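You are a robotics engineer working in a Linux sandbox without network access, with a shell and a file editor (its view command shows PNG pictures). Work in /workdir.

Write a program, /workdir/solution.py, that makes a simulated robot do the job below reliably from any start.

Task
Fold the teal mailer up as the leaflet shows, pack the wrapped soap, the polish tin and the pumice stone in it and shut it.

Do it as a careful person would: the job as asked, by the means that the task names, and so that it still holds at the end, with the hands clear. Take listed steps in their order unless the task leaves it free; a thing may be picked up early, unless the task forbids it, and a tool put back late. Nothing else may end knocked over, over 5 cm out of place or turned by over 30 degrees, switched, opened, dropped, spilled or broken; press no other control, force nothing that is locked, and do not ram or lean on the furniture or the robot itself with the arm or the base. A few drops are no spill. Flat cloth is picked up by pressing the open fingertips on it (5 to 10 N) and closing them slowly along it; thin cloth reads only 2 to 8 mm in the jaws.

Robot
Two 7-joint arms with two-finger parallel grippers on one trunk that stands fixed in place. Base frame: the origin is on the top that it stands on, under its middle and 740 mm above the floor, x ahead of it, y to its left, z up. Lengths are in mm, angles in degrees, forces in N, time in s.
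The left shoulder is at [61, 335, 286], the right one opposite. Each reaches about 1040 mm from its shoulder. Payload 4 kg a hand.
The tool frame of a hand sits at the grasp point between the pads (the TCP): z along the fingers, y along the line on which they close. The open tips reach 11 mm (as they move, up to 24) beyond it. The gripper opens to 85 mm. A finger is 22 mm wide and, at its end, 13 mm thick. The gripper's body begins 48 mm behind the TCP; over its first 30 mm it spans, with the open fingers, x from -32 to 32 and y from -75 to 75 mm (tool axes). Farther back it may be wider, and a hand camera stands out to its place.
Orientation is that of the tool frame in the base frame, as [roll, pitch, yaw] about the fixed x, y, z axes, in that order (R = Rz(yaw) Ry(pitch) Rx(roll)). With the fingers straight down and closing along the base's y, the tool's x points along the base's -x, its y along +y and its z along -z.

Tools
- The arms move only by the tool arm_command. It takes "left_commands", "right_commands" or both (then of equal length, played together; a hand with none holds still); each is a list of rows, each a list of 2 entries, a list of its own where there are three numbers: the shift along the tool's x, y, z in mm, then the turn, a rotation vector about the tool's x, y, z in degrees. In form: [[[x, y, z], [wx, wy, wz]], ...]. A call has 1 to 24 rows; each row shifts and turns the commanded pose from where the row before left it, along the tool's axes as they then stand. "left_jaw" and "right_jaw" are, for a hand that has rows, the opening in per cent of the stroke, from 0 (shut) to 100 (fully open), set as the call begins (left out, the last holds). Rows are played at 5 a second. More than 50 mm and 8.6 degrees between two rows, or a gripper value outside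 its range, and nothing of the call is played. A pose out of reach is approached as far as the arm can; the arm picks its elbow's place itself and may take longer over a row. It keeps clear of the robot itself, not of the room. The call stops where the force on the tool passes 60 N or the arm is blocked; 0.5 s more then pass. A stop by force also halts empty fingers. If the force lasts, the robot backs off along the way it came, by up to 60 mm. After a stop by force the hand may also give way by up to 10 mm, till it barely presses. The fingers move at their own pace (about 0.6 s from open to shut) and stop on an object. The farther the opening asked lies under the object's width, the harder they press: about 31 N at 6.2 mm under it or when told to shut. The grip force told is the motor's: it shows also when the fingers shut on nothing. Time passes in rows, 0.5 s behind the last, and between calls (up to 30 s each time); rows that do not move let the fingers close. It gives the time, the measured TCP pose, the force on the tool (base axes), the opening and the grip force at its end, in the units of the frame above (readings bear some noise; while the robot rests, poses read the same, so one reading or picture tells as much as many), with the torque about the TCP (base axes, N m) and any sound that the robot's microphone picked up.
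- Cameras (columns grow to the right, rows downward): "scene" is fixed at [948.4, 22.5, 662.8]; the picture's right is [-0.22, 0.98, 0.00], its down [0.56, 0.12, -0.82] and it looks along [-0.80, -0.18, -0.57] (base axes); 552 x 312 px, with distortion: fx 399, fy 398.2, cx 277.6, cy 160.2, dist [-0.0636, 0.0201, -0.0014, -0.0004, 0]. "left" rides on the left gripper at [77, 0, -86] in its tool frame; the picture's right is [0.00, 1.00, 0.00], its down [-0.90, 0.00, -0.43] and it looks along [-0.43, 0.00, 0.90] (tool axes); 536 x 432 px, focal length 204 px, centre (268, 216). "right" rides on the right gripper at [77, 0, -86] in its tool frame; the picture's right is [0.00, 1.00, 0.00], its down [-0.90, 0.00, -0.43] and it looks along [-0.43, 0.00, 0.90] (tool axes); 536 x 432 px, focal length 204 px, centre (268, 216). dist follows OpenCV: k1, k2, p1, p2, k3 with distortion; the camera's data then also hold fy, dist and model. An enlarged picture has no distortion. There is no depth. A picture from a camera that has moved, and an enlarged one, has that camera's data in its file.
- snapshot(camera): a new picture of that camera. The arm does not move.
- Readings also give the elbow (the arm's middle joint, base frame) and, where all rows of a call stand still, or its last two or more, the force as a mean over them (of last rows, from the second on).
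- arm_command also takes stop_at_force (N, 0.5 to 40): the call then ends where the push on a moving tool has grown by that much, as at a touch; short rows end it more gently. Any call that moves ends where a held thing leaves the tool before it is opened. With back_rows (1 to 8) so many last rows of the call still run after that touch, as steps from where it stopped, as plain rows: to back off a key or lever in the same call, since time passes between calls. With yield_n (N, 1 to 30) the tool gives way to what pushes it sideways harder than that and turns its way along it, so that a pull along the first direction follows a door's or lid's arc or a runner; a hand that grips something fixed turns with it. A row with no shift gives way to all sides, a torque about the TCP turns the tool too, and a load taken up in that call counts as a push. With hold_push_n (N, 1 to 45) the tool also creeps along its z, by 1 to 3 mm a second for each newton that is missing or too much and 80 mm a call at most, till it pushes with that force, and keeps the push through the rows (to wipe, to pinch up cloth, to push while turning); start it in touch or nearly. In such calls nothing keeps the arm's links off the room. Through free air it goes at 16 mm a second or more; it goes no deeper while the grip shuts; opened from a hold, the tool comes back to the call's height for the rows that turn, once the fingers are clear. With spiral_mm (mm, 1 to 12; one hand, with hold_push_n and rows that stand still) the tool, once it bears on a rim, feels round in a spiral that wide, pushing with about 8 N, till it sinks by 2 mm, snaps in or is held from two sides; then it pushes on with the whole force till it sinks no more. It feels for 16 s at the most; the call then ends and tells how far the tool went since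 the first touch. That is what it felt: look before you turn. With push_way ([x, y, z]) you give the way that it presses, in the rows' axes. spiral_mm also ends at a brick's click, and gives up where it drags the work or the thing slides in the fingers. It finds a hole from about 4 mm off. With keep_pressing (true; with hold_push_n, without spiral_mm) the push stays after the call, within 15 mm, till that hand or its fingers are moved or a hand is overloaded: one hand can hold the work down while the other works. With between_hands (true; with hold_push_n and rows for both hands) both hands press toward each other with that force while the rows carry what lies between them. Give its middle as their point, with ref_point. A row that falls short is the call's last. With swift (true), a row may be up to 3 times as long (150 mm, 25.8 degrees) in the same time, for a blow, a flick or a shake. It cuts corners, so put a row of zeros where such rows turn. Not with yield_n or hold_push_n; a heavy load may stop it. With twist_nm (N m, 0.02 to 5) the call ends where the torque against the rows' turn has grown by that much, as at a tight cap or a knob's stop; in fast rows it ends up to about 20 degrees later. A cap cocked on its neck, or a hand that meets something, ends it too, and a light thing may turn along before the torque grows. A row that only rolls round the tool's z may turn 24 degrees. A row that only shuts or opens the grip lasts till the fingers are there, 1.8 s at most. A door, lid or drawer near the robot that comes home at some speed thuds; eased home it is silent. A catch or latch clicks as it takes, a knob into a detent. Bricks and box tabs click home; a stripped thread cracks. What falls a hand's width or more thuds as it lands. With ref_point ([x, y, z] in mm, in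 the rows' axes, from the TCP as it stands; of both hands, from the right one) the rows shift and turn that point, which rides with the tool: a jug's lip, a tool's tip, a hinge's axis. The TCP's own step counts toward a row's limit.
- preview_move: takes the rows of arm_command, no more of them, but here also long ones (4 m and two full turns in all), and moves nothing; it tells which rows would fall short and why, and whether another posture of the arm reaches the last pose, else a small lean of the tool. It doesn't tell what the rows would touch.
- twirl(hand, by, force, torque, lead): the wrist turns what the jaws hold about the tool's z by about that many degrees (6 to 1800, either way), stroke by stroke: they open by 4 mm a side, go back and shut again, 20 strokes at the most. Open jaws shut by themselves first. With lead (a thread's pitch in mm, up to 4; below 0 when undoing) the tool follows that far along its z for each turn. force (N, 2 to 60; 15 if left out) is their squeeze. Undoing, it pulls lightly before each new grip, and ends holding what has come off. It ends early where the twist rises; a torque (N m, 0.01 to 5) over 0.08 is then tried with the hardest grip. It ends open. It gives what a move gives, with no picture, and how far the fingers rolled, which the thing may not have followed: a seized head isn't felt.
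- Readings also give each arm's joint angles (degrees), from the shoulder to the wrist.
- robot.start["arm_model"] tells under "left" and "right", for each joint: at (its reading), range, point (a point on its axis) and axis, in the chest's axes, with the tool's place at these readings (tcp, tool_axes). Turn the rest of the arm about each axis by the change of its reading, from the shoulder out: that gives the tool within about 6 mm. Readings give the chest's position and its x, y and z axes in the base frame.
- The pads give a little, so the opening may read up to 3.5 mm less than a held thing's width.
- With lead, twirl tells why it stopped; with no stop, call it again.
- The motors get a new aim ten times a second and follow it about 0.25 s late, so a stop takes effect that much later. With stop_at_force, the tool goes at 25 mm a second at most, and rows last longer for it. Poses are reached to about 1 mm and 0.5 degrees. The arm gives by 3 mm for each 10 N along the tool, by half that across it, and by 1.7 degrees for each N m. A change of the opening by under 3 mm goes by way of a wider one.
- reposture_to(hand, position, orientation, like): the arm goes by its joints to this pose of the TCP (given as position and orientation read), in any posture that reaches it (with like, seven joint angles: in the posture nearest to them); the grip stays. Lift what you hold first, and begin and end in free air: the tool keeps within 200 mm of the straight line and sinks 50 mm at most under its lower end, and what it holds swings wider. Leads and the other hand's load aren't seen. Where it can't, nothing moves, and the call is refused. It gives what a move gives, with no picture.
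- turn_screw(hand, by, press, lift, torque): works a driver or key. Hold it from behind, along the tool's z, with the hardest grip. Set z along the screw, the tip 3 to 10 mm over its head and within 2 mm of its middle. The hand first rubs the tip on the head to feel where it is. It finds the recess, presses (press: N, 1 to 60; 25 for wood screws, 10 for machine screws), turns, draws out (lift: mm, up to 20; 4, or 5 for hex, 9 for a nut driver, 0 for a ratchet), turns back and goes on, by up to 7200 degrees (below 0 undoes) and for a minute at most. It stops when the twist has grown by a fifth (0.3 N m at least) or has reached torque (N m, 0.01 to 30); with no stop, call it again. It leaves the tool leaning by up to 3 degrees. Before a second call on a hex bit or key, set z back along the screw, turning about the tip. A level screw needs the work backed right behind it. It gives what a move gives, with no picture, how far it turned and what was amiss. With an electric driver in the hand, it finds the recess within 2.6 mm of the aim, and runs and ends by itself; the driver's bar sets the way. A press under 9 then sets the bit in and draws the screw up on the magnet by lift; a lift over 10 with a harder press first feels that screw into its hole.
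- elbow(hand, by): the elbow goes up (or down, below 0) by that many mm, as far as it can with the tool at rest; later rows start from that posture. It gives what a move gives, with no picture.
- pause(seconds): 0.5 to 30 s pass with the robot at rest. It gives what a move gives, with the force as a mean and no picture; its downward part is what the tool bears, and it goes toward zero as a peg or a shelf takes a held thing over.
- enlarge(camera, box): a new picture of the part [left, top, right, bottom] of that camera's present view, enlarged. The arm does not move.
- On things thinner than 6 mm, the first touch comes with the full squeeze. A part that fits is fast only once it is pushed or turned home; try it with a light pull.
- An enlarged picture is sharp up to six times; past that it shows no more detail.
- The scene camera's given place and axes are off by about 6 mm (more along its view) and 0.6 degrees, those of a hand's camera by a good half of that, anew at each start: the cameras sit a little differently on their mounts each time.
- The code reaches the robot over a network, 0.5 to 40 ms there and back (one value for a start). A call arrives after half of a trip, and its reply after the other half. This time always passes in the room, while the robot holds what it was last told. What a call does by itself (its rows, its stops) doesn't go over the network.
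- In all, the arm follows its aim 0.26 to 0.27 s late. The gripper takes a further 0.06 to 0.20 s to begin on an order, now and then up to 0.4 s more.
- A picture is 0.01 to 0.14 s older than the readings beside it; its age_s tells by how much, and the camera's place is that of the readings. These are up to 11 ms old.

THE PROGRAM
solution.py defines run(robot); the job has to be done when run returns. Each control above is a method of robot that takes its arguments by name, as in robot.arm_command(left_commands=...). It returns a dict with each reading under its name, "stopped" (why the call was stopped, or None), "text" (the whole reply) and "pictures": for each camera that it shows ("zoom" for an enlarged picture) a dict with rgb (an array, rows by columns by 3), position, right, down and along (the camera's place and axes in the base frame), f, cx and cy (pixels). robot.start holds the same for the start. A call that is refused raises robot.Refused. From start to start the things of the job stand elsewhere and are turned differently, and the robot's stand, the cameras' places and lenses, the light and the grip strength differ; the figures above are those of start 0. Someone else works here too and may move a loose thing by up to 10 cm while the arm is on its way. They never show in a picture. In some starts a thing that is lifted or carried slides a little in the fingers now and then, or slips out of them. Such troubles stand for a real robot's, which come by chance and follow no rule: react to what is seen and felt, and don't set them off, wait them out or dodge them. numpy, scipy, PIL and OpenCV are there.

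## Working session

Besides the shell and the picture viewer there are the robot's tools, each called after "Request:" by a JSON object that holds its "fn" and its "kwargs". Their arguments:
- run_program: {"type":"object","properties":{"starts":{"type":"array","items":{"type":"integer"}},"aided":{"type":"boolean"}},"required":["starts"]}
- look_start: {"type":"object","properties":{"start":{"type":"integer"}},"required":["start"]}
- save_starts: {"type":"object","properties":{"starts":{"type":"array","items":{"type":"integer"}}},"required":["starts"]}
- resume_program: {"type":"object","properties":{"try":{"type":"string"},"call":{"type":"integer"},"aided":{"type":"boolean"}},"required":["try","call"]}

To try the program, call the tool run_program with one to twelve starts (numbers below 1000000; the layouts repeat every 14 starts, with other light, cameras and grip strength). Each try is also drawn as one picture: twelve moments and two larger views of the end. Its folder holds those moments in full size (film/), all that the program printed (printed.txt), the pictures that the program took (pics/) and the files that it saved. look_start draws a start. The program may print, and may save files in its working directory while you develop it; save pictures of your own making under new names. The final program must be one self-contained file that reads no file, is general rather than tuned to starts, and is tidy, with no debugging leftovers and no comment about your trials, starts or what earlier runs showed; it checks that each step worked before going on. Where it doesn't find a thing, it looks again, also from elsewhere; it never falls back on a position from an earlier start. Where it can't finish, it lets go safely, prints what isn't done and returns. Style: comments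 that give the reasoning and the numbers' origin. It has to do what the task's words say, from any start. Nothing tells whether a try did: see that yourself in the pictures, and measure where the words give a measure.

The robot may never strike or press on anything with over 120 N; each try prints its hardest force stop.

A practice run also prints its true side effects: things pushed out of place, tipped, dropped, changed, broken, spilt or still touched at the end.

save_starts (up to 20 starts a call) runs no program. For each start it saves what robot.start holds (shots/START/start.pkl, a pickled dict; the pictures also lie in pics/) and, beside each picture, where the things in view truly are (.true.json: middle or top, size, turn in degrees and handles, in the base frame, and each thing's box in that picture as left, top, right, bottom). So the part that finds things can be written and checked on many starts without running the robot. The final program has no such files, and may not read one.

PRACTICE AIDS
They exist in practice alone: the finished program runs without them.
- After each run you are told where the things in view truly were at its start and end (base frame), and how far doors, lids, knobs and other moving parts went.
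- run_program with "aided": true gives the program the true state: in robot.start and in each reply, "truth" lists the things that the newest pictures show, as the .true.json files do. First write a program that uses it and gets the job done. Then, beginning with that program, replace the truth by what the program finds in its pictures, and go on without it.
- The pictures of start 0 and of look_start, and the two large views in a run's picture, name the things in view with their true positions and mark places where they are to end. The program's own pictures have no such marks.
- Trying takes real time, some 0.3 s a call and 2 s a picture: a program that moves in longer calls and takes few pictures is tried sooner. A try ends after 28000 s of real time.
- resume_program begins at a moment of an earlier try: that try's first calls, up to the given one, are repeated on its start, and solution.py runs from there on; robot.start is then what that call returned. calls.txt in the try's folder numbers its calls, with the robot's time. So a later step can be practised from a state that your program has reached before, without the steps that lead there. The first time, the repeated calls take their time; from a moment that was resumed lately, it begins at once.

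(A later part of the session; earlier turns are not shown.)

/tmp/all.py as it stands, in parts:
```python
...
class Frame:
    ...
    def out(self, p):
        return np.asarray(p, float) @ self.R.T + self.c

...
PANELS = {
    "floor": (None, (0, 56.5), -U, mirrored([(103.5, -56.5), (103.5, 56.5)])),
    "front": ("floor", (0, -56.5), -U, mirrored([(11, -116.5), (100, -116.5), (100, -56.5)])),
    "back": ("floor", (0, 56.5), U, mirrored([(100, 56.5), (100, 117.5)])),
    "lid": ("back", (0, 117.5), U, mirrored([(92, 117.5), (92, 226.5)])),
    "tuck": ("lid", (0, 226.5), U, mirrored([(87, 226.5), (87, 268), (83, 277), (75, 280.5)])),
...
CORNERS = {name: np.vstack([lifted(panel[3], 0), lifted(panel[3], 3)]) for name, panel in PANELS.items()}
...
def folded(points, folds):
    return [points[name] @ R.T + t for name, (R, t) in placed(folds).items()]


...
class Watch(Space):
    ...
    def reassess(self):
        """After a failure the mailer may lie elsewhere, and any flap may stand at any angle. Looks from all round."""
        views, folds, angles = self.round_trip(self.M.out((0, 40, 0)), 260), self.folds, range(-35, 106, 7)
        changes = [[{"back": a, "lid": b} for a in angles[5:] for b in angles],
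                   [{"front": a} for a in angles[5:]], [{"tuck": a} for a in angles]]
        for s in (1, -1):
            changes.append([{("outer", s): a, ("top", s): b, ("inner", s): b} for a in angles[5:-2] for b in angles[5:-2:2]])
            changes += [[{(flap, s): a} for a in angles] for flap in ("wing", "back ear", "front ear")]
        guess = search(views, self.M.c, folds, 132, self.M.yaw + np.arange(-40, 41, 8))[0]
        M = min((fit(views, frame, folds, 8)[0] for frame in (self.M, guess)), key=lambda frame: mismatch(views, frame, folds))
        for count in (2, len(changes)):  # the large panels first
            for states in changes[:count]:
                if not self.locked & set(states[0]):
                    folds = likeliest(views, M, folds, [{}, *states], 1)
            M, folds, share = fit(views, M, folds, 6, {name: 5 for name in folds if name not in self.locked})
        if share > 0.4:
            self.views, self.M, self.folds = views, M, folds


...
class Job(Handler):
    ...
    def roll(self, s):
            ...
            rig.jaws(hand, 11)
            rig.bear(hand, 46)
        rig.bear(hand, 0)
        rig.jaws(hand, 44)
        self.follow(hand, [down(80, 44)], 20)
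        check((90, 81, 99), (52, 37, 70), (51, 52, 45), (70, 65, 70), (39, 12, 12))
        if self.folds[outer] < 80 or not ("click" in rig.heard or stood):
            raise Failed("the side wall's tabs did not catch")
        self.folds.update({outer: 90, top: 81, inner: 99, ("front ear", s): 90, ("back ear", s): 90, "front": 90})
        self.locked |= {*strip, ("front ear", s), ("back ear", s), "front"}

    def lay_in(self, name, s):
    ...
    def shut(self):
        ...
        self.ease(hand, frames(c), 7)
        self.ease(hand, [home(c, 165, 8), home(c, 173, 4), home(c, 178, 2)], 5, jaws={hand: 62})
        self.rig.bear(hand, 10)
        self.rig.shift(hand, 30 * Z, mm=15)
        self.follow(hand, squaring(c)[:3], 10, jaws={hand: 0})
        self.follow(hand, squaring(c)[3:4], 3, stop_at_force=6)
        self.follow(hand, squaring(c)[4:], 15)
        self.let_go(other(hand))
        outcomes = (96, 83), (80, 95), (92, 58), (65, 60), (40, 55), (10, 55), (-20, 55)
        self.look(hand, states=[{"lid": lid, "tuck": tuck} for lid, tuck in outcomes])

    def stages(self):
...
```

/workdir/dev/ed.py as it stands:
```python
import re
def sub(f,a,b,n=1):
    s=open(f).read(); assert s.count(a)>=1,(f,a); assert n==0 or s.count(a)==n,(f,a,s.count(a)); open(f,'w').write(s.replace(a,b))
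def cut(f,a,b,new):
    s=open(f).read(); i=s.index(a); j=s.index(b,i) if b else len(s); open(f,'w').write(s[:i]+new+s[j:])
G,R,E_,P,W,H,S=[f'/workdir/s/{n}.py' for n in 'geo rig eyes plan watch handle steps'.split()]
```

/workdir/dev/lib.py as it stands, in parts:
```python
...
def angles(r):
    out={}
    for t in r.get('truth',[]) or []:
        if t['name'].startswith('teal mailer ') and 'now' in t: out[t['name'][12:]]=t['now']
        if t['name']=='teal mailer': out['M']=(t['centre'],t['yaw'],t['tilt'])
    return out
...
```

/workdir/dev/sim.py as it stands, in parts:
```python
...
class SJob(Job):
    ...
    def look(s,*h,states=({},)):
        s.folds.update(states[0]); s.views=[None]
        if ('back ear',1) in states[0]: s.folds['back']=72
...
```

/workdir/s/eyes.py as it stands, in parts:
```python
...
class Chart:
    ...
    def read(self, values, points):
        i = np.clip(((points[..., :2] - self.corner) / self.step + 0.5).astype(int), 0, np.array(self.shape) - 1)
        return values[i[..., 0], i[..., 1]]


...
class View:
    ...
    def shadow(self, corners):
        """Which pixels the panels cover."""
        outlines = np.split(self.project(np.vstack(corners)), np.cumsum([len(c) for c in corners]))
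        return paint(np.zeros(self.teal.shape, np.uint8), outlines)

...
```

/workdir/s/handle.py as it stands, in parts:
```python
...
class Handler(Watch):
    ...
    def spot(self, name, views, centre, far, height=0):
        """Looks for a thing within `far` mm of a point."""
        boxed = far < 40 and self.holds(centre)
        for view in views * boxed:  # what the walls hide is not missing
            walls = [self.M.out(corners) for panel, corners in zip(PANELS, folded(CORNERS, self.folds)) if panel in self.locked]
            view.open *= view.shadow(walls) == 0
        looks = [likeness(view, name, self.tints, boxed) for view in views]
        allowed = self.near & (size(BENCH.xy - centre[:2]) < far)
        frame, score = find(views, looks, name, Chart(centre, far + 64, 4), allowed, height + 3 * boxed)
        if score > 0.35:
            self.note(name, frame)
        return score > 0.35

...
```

```bash
cd /workdir && cp -r s backup/s_088 && python3 - <<'EOF'
exec(open('dev/ed.py').read())
sub(S,'''        self.folds.update({outer: 90, top: 81, inner: 99, ("front ear", s): 90, ("back ear", s): 90, "front": 90})
        self.locked |= {*strip, ("front ear", s), ("back ear", s), "front"}
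''','''        # The ears are caught now. The lid's weight keeps the back wall at the far end of its play.
        caught = {outer: 90, top: 81, inner: 99, ("front ear", s): 90, ("back ear", s): 90, "front": 90, "back": 84}
        self.folds.update(caught)
        self.locked |= set(caught)
''')
sub(S,'''        outcomes = (96, 83), (80, 95), (92, 58), (65, 60), (40, 55), (10, 55), (-20, 55)
        self.look(hand, states=[{"lid": lid, "tuck": tuck} for lid, tuck in outcomes])
''','''        outcomes = (89, 92, 86), (88, 77, 95), (88, 89, 58), (86, 64, 60), (84, 40, 55), (84, 10, 55), (84, -20, 55)
        self.look(hand, states=[dict(zip(("back", "lid", "tuck"), outcome)) for outcome in outcomes])
''')
sub(H,'''        for view in views * boxed:  # what the walls hide is not missing
            walls = [self.M.out(corners) for panel, corners in zip(PANELS, folded(CORNERS, self.folds)) if panel in self.locked]
            view.open *= view.shadow(walls) == 0
''','''        panels = dict(zip(PANELS, folded(CORNERS, self.folds)))
        for view in views * boxed:  # what the near walls hide is not missing
            view.open *= view.shadow([self.M.out(panels[wall]) for wall in self.locked - {"back"}]) == 0
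''')
sub(W,'''        changes = [[{"back": a, "lid": b} for a in angles[5:] for b in angles],
''','''        changes = [[{"back": a, "lid": b} for a in ((84, 89) if "back" in self.locked else angles[5:]) for b in angles],
''')
sub(W,'''                if not self.locked & set(states[0]):
''','''                if set(states[0]) - self.locked:
''')
EOF
grep -n "PANELS" s/*.py | head; grep -n "locked" s/*.py | cut -c1-150; awk 'length>130{print FILENAME": "FNR}' s/*.py; cat simall; wc -l dev/sim.py
```

```text
s/geo.py:153:PANELS = {
s/geo.py:186:FACES = {name: face_of(panel[3]) for name, panel in PANELS.items()}
s/geo.py:187:RIMS = {name: rim_of(panel[3]) for name, panel in PANELS.items()}
s/geo.py:188:CORNERS = {name: np.vstack([lifted(panel[3], 0), lifted(panel[3], 3)]) for name, panel in PANELS.items()}
s/geo.py:194:    for name, (parent, pivot, axis, _) in PANELS.items():
s/geo.py:199:    return {name: moves[name] for name in PANELS}
s/geo.py:257:    depth = depth_in(PANELS[name][3], local[:, :2] + at)
s/handle.py:260:        panels = dict(zip(PANELS, folded(CORNERS, self.folds)))
s/handle.py:59:        return [s for s in (1, -1) if ("inner", s) in self.locked]
s/handle.py:68:                if "front" not in self.locked:
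s/handle.py:262:            view.open *= view.shadow([self.M.out(panels[wall]) for wall in self.locked - {"back"}]) == 0
s/steps.py:305:        self.locked |= set(caught)
s/watch.py:10:        self.scene, self.near, self.locked = self.view("scene", rig.robot.start["pictures"]["scene"]), None, set()
s/watch.py:91:            return fit(self.views, M, folds, doubt, {name: 4 for name in folds if name not in self.locked})
s/watch.py:106:        changes = [[{"back": a, "lid": b} for a in ((84, 89) if "back" in self.locked else angles[5:]) for b in angles],
s/watch.py:115:                if set(states[0]) - self.locked:
s/watch.py:117:            M, folds, share = fit(views, M, folds, 6, {name: 5 for name in folds if name not in self.locked})
#!/bin/bash
# simall "A layouts" "B layouts" [flags]
cd /workdir; (OMP_NUM_THREADS=1 python3 dev/sim.py $1 $3 > /tmp/oA 2>&1 &  OMP_NUM_THREADS=1 python3 dev/sim.py $2 $3 > /tmp/oB 2>&1; wait); cat /tmp/oA /tmp/oB | cut -c1-200 | awk '$0!~/^  [a-z ]/ || /->\[-?[0-9]*, -?[0-9]*\]|NOWAY|False| [2-9]\.[0-9][0-9] [lr] |!!|cpu/'
110 dev/sim.py
```

```bash
cd /workdir && cat s/rig.py
```

```text
# ----------------------------------------------------------------- the arms
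UPPER_ARM, FOREARM, WRIST = 421, 314, 310  # shoulder to elbow to wrist to TCP, from the arm model
MAST_PLATE = np.array([(-30, 75, -30, 30, 50, 95)])  # a camera mast has its foot at the origin; this juts out of it


def from_mast(points):
    """The level distance from the mast's middle, which leans back. Nothing may get behind it."""
    return np.hypot(np.maximum(0, points[..., 0] + 20 + 0.13 * points[..., 2]), points[..., 1])


def joints(shoulder, p, R):
    """Elbow and wrist for tool poses, with the elbow at its highest."""
    wrist = p - WRIST * R[..., 2]
    span, ahead = size(wrist - shoulder)[..., None], unit(wrist - shoulder)
    along = np.minimum(UPPER_ARM, (UPPER_ARM ** 2 - FOREARM ** 2 + span ** 2) / (2 * span))
    up = np.sqrt(np.maximum(0, UPPER_ARM ** 2 - along ** 2))
    return shoulder + along * ahead + up * unit(Z - ahead * ahead[..., 2:]), wrist


def links(shoulder, p, R):
    """Points along the middle of the arm, from the shoulder to the gripper's body."""
    chain = np.broadcast_arrays(shoulder, *joints(shoulder, p, R), p - 150 * R[..., 2])
    return np.concatenate([np.linspace(a, b, n, axis=-2) for a, b, n in zip(chain, chain[1:], (9, 8, 4))], -2)


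def posture(shoulder, p, R):
    """The wrist's distance from the shoulder, its bend, and its roll from where the camera is on the outside of that bend."""
    elbow, wrist = joints(shoulder, p, R)
    span, fore = size(wrist - shoulder), unit(wrist - elbow)
    outside = fore + 0.15 * (wrist - shoulder) * (1, 1, 0) / span[..., None]
    x, y = ((outside * R[..., i]).sum(-1) for i in (0, 1))
    return span, np.degrees(np.arccos(np.clip((fore * R[..., 2]).sum(-1), -1, 1))), np.degrees(np.arctan2(y, x))


def slack(shoulder, p, R):
    """How far poses in a row are from the arm's limits, in mm or about half degrees; below 0 out of reach.

    The elbow's stop keeps the wrist 245 mm from the shoulder, the wrist bends by 117 degrees and rolls by 175."""
    span, bend, roll = posture(shoulder, p, R)
    roll[abs(np.diff(roll, prepend=roll[..., :1])) > 180] = 180  # the short way from the last pose leads through the stop
    return np.minimum(np.minimum(span - 258, 722 - span), np.minimum(2 * (110 - bend), 165 - abs(roll)))


def tube(a, b, radius):
    ring = np.array([heading(t)[:2] for t in range(0, 360, 30)]) @ np.linalg.svd([b - a])[2][1:]
    return (np.linspace(a, b, 12)[:, None] + radius * ring).reshape(-1, 3)


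def between(start, path, mm, deg):
    """Poses along a path, no more than so many mm and degrees apart."""
    (p, R), out = start, []
    for q, Q in path:
        turn = Rotation.from_matrix(R.T @ Q).as_rotvec()
        n = max(1, int(np.ceil(max(size(q - p) / mm, np.degrees(size(turn)) / deg) - 1e-6)))
        shares = np.arange(1, n + 1)[:, None] / n
        out += zip(p + (q - p) * shares, R @ Rotation.from_rotvec(turn * shares).as_matrix())
        p, R = q, Q
    return out


def as_rows(start, poses):
    return [[(R.T @ (q - p)).tolist(), Rotation.from_matrix(R.T @ Q).as_rotvec(degrees=True).tolist()]
            for (p, R), (q, Q) in zip([start] + poses, poses)]


class Rig:
    """The robot, driven by poses in the base frame.

    `aim` is the pose that each hand was last told, `trail` its way since it was last in free air, and
    `loaded` the hand with one of the goods."""

    def __init__(self, robot):
        self.robot, self.now, self.heard, self.loaded = robot, robot.start, "", None
        self.chest = np.array(robot.start["chest axes"], float), np.array(robot.start["chest position"], float)
        self.shoulder = {}
        for hand in HANDS:
            points = self.chain(hand)[0]
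            self.shoulder[hand] = np.array([*points[0, :2], points[1, 2]])
        self.aim = {hand: self.pose(hand) for hand in HANDS}
        self.trail = {hand: [] for hand in HANDS}

    def pose(self, hand):
        turn = Rotation.from_euler("xyz", self.now[hand + "_orientation"], degrees=True)
        return np.array(self.now[hand + "_position"], float), turn.as_matrix()

    def force(self, hand):
        return np.array(self.now[hand + "_ft_force"], float)

    def width(self, hand):
        return float(np.clip(self.now[hand + "_width"], 0, 85))

    def chain(self, hand):
        """Where the joints are now, and their axes."""
        model = self.robot.start["arm_model"][hand]
        R, t, points, axes = self.chest[0].T, self.chest[1], [], []
        for point, axis, turn in zip(model["point"], model["axis"], np.subtract(self.now[hand + "_joint angles"], model["at"])):
            points.append(R @ point + t)
            axes.append(R @ axis)
            R = R @ rot(axis, turn)
            t = points[-1] - R @ point
        return np.array(points), np.array(axes)

    def parts(self, camera):
        """The robot as that camera may see it: convex clouds of points."""
        parts = [tube(Z * 0, Z * 55, 52), tube(np.array([-25, 0, 55]), np.array([-115, 0, 700]), 30), *points_on(MAST_PLATE)]
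        for hand in HANDS:
            (p, R), boxes, points = self.pose(hand), hull(self.width(hand)), self.chain(hand)[0]
            spine = [self.shoulder[hand] * (1, 1, 0), self.shoulder[hand], points[3], points[5], p - 150 * R[:, 2]]
            parts += [tube(a, b, 52) for a, b in zip(spine, spine[1:3 if hand == camera else 5])]
            parts += list(points_on(boxes[:-5 if hand == camera else -1]) @ R.T + p)
        return parts

    def call(self, name, **arguments):
        try:
            self.now = {**self.now, **getattr(self.robot, name)(**arguments)}
        except self.robot.Refused as refusal:
            raise Failed(f"the robot refused: {refusal}") from refusal
        self.heard += self.now["text"]
        return self.now

    def move(self, paths, mm=45, deg=8, jaws=None, patience=8, **options):
        """Follows a path with one hand or both; `jaws` are openings in mm. False if it ended at an awaited touch."""
        poses = {hand: between(self.aim[hand], path, mm, deg) for hand, path in paths.items()}
        count = max(map(len, poses.values()))
        poses = {hand: p + p[-1:] * (count - len(p)) for hand, p in poses.items()}
        jaws = {hand + "_jaw": float(np.clip(width / 0.85, 0, 100)) for hand, width in (jaws or {}).items()}
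        for first in range(0, count, 24):
            part = {hand: p[first:first + 24] for hand, p in poses.items()}
            rows = {hand + "_commands": as_rows(self.aim[hand], p) for hand, p in part.items()}
            idle = {hand: self.force(hand)[2] for hand in HANDS if hand not in paths}
            stopped = self.call("arm_command", **rows, **jaws, **options)["stopped"]
            played = int(stopped.split("row ")[1].split()[0]) - 1 if stopped and "row " in stopped else 24
            for hand, p in part.items():
                self.aim[hand] = p[-1]
                self.trail[hand] += p[:played]
            missed = max(size(self.pose(hand)[0] - self.aim[hand][0]) for hand in paths)
            if stopped or "out of reach" in self.now["text"] and missed > 5:
                self.aim = {hand: self.pose(hand) for hand in HANDS}  # a stop also ends the other hand's push
                if stopped and "held thing" in stopped and self.loaded not in paths and patience:
                    # Spread fingers that come off the card read like a grip that lets go. Grips on card are told by their width.
                    for hand, force in idle.items():
                        self.bear(hand, force)
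                    rest = {hand: p[min(count - 1, first + played):] for hand, p in poses.items()}
                    return self.move(rest, mm, deg, patience=patience - 1, **options)
                if stopped and "held thing" not in stopped and "stop_at_force" in options:
                    return False
                raise Failed(stopped or "a pose was out of reach")
            jaws = {}
        return True

    def shift(self, hand, by, **options):
        return self.move({hand: [shifted(self.aim[hand], by)]}, **options)

    def jaws(self, hand, width, rows=3):
        self.move({hand: [self.aim[hand]] * rows}, jaws={hand: width})

    def bear(self, hand, force):
        """Lowers or lifts a hand till it bears down with that force; the arm gives 0.3 mm a newton. Gives its way."""
        way = 0 * Z
        for _ in range(8):
            missing = force - self.force(hand)[2]
            if abs(missing) < 3:
                return way
            step = -Z * np.clip(missing, -30, 30) * 0.28
            self.shift(hand, step)
            way = way + step
        if force > 5 and self.force(hand)[2] < force / 2:
            raise Failed("there is nothing to bear on")
        return way

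    def reaches(self, hand, path):
        """Asks the robot whether its arm can follow a path from where it is."""
        poses = between(self.aim[hand], path, 1000, 100)
        poses = [poses[i] for i in np.unique(np.linspace(0, len(poses) - 1, 24).round().astype(int))]
        try:
            return "fall short" not in self.robot.preview_move(**{hand + "_commands": as_rows(self.aim[hand], poses)})["text"]
        except self.robot.Refused:
            return False

    def settle(self, hand):
        """In free air: takes out what a stop has left between the aim and the real pose."""
        goal = self.aim[hand]
        for _ in range(3):
            p, R = self.pose(hand)
            if size(p - goal[0]) < 2.2 and Rotation.from_matrix(R.T @ goal[1]).magnitude() < np.radians(1.1):
                return
            if size(self.force(hand)) > 12:
                break
            self.aim[hand] = p, R
            self.move({hand: [goal]})
        raise Failed("the arm was held up on its way")

    def unwind(self):
        """Turns the hands till their last joints are in the middle of their range."""
        paths = {}
        for hand, (p, R) in self.aim.items():
            needed = -self.now[hand + "_joint angles"][6] * np.sign(self.chain(hand)[1][6, 2])
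            turn = needed + wrap(bearing(p - self.shoulder[hand]) - bearing(R[:, 0]) - needed)
            paths[hand] = [(p, rot(Z, turn * i / 4) @ R) for i in range(1, 5)]
        self.move(paths)
        for hand in HANDS:
            self.straighten(hand)

    def flipped(self, hand):
        """A wrist that has been straight may come out of it bent the wrong way, with the forearm half turned."""
        turn, bend = self.now[hand + "_joint angles"][4:6]
        return abs(turn) > 110 or bend < -15

    def straighten(self, hand):
        """Long moves twist the upper arm and let the elbow sink. Lifts it; high up, also undoes half turns of the arm."""
        if abs(self.now[hand + "_joint angles"][2]) > 12:
            self.call("elbow", hand=hand, by=300)
        turn, bend, twist, elbow, forearm, wrist, roll = self.now[hand + "_joint angles"]
        if (abs(twist) > 50 or self.flipped(hand)) and self.aim[hand][0][2] > 240:
            with contextlib.suppress(Failed):
                self.call("reposture_to", hand=hand, position=self.now[hand + "_position"],
                          orientation=self.now[hand + "_orientation"],
                          like=[wrap(turn - twist), abs(bend), 0, elbow, 0, abs(wrist), wrap(roll + forearm)])
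            self.aim[hand] = self.pose(hand)

    def swing(self, hand, path, jaws):
        """Goes through free air by stages, since an elbow that is left behind would sink against the mast."""
        for first in range(0, len(path), 4):
            self.move({hand: path[first:first + 4]}, jaws=jaws)
            self.straighten(hand)
```

```bash
cd /workdir && ./b 087_start71 16 6 2>/dev/null; (OMP_NUM_THREADS=1 python3 dev/sim.py 0 13 > /tmp/oA 2>&1 &)
```

```text
runs/087_start71 call 751
built
```

Request:
{"fn": "resume_program", "kwargs": {"try": "087_start71", "call": 751, "aided": true}}

```text
start 71: the program ran to its end; ended at 1011 s after 116 calls; force stops 2, the hardest at 78 N; side effects: none; picture: runs/089_start71/film.png
truly, at the start (base frame, mm): teal mailer middle [216.0, -78.0, 2.0], turned 75.0 degrees; wrapped soap middle [289.0, 248.0, 9.0], turned -180.0 degrees; teal mailer inside top [212.0, -77.0, 3.0], turned 75.0 degrees; polish tin middle [178.0, 314.0, 9.0], turned -1.0 degrees; pumice stone middle [111.0, 192.0, 9.0], turned 139.0 degrees; teal mailer right front ear middle [331.0, 21.0, 2.0], turned to -0.0 degrees (shut 90.0, open 0.0); teal mailer front wall middle [299.0, -100.0, 2.0], turned to 0.0 degrees (shut 90.0, open 0.0); teal mailer right outer wall middle [250.0, 52.0, 2.0], turned to -0.0 degrees (shut 90.0, open 0.0); teal mailer right wall top middle [259.0, 84.0, 2.0], turned to 0.0 degrees (shut 90.0, open 0.0); terminal cap middle [295.0, 395.0, 13.0], turned 90.0 degrees; terminal cap middle [295.0, 450.0, 13.0], turned 90.0 degrees; teal mailer right inner wall middle [268.0, 116.0, 2.0], turned to 0.0 degrees (shut 90.0, open 0.0); heating element middle [155.0, 395.0, 68.0],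 turned 90.0 degrees; brass thumb nut middle [295.0, 515.0, 18.0], turned 90.0 degrees; heating element middle [155.0, 460.0, 68.0], turned 90.0 degrees; clamp bar middle [232.0, 423.0, 14.0], turned 90.0 degrees
truly, at the end (base frame, mm): teal mailer middle [237.0, -47.0, 2.0], turned 107.0 degrees; wrapped soap middle [211.0, 5.0, 12.0], turned -165.0 degrees; teal mailer inside top [233.0, -48.0, 3.0], turned 107.0 degrees; polish tin middle [249.0, -93.0, 12.0], turned 7.0 degrees; pumice stone middle [224.0, -46.0, 12.0], turned -162.0 degrees; ball finial middle [298.0, -438.0, 17.0], turned 90.0 degrees; tall peg middle [225.0, -438.0, 59.0], turned 90.0 degrees; ball finial middle [298.0, -498.0, 17.0], turned 90.0 degrees; tall peg middle [225.0, -495.0, 59.0], turned 90.0 degrees; tall peg middle [160.0, -438.0, 59.0], turned 90.0 degrees; tall peg middle [160.0, -495.0, 59.0], turned 90.0 degrees; teal mailer left lid wing middle [180.0, -184.0, 107.0], turned to 0.4 degrees (shut 90.0, open 0.0); teal mailer left wall top middle [267.0, -142.0, 63.0], turned to 82.3 degrees (shut 90.0, open 0.0); anode rod middle [75.0, 510.0, 60.0], turned 90.0 degrees; teal mailer left outer wall middle [268.0, -145.0, 32.0], turned to 89.6 degrees (shut 90.0, open 0.0); teal mailer left inner wall middle [266.0, -139.0, 33.0], turned to 97.0 degrees (shut 90.0, open 0.0)
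truly, parts that move: teal mailer right front ear turns from 90 (shut) to 0 (open) degrees: -0 at the start, -42.7 to 160.9 on the way, 89.5 at the end; teal mailer front wall turns from 90 (shut) to 0 (open) degrees: 0 at the start, 0 to 150.5 on the way, 89.1 at the end; teal mailer right outer wall turns from 90 (shut) to 0 (open) degrees: -0 at the start, -0.1 to 90.5 on the way, 89.5 at the end; teal mailer right wall top turns from 90 (shut) to 0 (open) degrees: 0 at the start, 0 to 90.1 on the way, 86.9 at the end; teal mailer right inner wall turns from 90 (shut) to 0 (open) degrees: 0 at the start, 0 to 127.2 on the way, 92.4 at the end; teal mailer left front ear turns from 90 (shut) to 0 (open) degrees: -0 at the start, -42.7 to 161.9 on the way, 89.5 at the end; teal mailer back wall turns from 90 (shut) to 0 (open) degrees: -0 at the start, -0 to 151.1 on the way, 84.2 at the end; teal mailer right back ear turns from 90 (shut) to 0 (open) degrees: 0 at the start, -18 to 171.9 on the way, 89.5 at the end
Not done: fold the first wing, fold the second wing, fold the tuck flap, shut the lid
calls 867 pics 24 t 1011 cpu 7
```

```bash
cd /workdir && W=200 ./lg 089_start71 16 16 | head -70; cat runs/089_start71/printed.txt | head; cat /tmp/oA | cut -c1-160 | tail -5
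```

```text
=== 16 pack the polish tin call 751 t 0 cpu 1
 plan 2.66 at [239.2 -48.1 104.6] stay right [lea=(15,0) tur=-90] hold [None] 0.3s
752 elbow right [86,26,-17,68,8,85,62] 
754 901s swing R[266,71,202] F[0,-1,1] w71.4 OFF[-2,4,25] [2,2],2.4 
 see polish tin [ 80.5 275.3 0. ] true [82.0,275.0,9.0] -8.0
 plan 6.41 at [239.2 -48.1 104.6] stay left [lea=(0,0) tur=-90] hold [None] 0.0s
761 preview right hand would fall short: row 2 (row 2: the arm would meet the robot's body; short by 23.0 mm and 0.0 degrees; another posture of the arm reaches the last pose)
763 preview right hand would fall short: row 2 (row 2: the arm would meet the robot's body; short by 23.0 mm and 0.0 degrees; another posture of the arm reaches the last pose)
 plan 6.41 at [239.2 -48.1 104.6] stay left [lea=(0,0) tur=-90] hold [None] 0.0s
765 906s swing R[303,38,111] F[0,-1,0] w0.2 [2,2],2.4 
767 909s swing R[296,18,115] F[0,0,0] w0.2 [2,2],2.4 
770 912s draw_out R[340,73,35] F[-1,1,-1] w0.2 [2,2],2.4 
771 913s draw_out R[340,72,26] F[0,-1,0] w0.2 [2,2],2.4 STOP stopped in row 5 (right hand): the force on the tool changed by as much as was asked; the commanded pose now lies on the row's line,as far 
772 917s draw_out R[290,8,27] F[3,1,7] w0.2 [2,2],2.4 
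773 919s draw_out R[287,8,91] F[0,0,0] w0.2 [2,2],2.4 
 see polish tin [155.4 242.8 0. ] true [158.0,241.0,9.0] -8.0
 plan 0.78 at [239.2 -48.1 104.6] stay right [lea=(0,0) tur=-90] hold [None] 0.0s
780 elbow right [87,46,13,72,-10,62,-74] 
 see polish tin [157.4 241.8 0. ] true [158.0,241.0,9.0] -8.0
783 924s pick R[301,6,43] F[-1,0,1] w71.2 [2,2],2.4 
 see polish tin [157.4 241.8 0. ] true [158.0,241.0,9.0] -8.0
786 925s pick R[301,7,30] F[0,0,0] w71.2 [2,2],2.4 
787 927s pick R[301,7,8] F[1,0,0] w71.2 [2,2],2.4 
788 928s pick R[301,6,5] F[1,0,2] w52.9 [2,2],2.4 
789 930s pick R[301,6,45] F[0,1,-2] w52.9 [2,2],2.4 
791 932s swing R[-25,5,112] F[0,1,0] w52.9 [2,2],2.4 lwt=82 liw=97 
 look#795 [235.8 -45.9 107.4] [-1,-1],-0.4 share 0.00 bw=85/84 l=-33/-31 0.2s
 slid [-3.9 -1. -0. ] true [ 0. 0. -16.] 0
796 934s lay_in R[-23,1,97] F[0,-1,0] w52.9 [-1,-1],-0.4 
797 937s set_down R[-25,1,37] F[0,0,-1] w52.9 [-1,-1],-0.4 
798 939s set_down R[-24,1,12] F[0,0,0] w52.9 [-1,-1],-0.4 
799 940s set_down R[-24,1,14] F[1,0,0] w62.5 [-1,-1],-0.4 
800 942s lay_in R[-22,1,99] F[0,0,0] w62.5 [-1,-1],-0.4 
 look#802 [235.8 -45.8 107.4] [-2,-1],-0.4 share 0.00 bw=85/84 l=-33/-31 0.1s
 see polish tin [242.1 -69.1 0. ] true [243.0,-69.0,12.0] 7.0
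 lies [ -24.1 1. -107.4]
 packed (' soap',[57.0,10.0],[12.0],-272) ('h tin',[-23.0,1.0],[12.0],-100)
Not done: fold the first wing, fold the second wing, fold the tuck flap, shut the lid
calls 867 pics 24 t 1011 cpu 7
Could not pack the wrapped soap: the fingers missed the wrapped soap
  pack the wrapped soap  1.36 l 1s
Could not pack the wrapped soap: the fingers missed the wrapped soap
  pack the wrapped soap  1.37 l 1s
  cpu 49 robot 449
```

```bash
cd /workdir && grep -n "check_load\|carries\|def " dev/sim.py | cut -c1-170 | head -40
```

```text
6:def short(c): return c and ' '.join(f'{k[:3]}={v}' for k,v in vars(c).items() if k not in('force','thickness'))
8:    def __init__(s,st,now):
10:    def pose(s,h): return s.aim[h] if hasattr(s,'aim') else Rig.pose(s,h)
11:    def parts(s,c): return []
12:    def call(s,name,**k): s.t+=k.get('seconds',0)
13:    def move(s,paths,mm=45,deg=8,jaws=None,**o):
20:    def width(s,h):
24:    def bear(s,h,f): return -14*Z if f==20 and not s.job.grips[h] else 0*Z
25:    def reaches(s,h,p): return True
26:    def settle(s,h): pass
27:    def straighten(s,h): pass
28:def diag(s,works,holds,give=5,overhang=0,shared=None,**k):
44:    def __init__(s,rig):
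46:    def survey(s):
48:    def look(s,*h,states=({},)):
51:    def snap(s,c): pass
52:    def spot(s,name,views,centre,*a):
55:    def zoom(s,*a): pass
56:    def slid(s,*a): return 0*Z
58:    def bite(s,*a): return 0*Z
59:    def choose(s,*a,**k):
68:    def bring(s,leg):
70:    def set_aside(s,name,used):
72:    def reassess(s): pass
73:    def travel(s,hand,poses,width=None):
86:    def complete(s,stage):
89:    def attempt(s,step):
94:def print(*a,**k):
96:def load(n):
102:def make(n):
```

```bash
cd /workdir && sed -n 13,24p dev/sim.py | cut -c1-260; sed -n 50,58p dev/sim.py | cut -c1-200
```

```text
    def move(s,paths,mm=45,deg=8,jaws=None,**o):
        for h,p in paths.items():
            ps=between(s.aim[h],p,mm,deg); s.t+=.2*len(ps)+.5
            sl=slack(s.shoulder[h],*stacked(ps)).min()
            if sl<-8: print('      !! slack',h,round(sl),traceback.extract_stack()[-3].name,traceback.extract_stack()[-3].lineno)
            s.aim[h]=p[-1]
        s.w.update(jaws or {}); s.heard+='click'; return True
    def width(s,h):
        if s.w[h]==0 and s.loaded==h: return THINGS[s.job.load[0]][1]
        if s.w[h]==0 and s.job.grips[h]: return s.job.grips[h].thickness
        return s.w[h] or 2
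    def bear(s,h,f): return -14*Z if f==20 and not s.job.grips[h] else 0*Z
        if ('back ear',1) in states[0]: s.folds['back']=72
    def snap(s,c): pass
    def spot(s,name,views,centre,*a):
        if s.holds(centre): s.note(name,Frame(*centre[:2],s.where(name).yaw))
        return True
    def zoom(s,*a): pass
    def slid(s,*a): return 0*Z
    views=[None]
    def bite(s,*a): return 0*Z
```

```bash
cd /workdir && sed -i 's/^    def zoom(s,\*a): pass/    def zoom(s,*a): pass\n    def carries(s,*a): return True/' dev/sim.py && pkill -f dev/sim.py; ./b && (OMP_NUM_THREADS=1 python3 dev/sim.py 0 13 7 > /tmp/oA 2>&1 &)
```

```text
built
```

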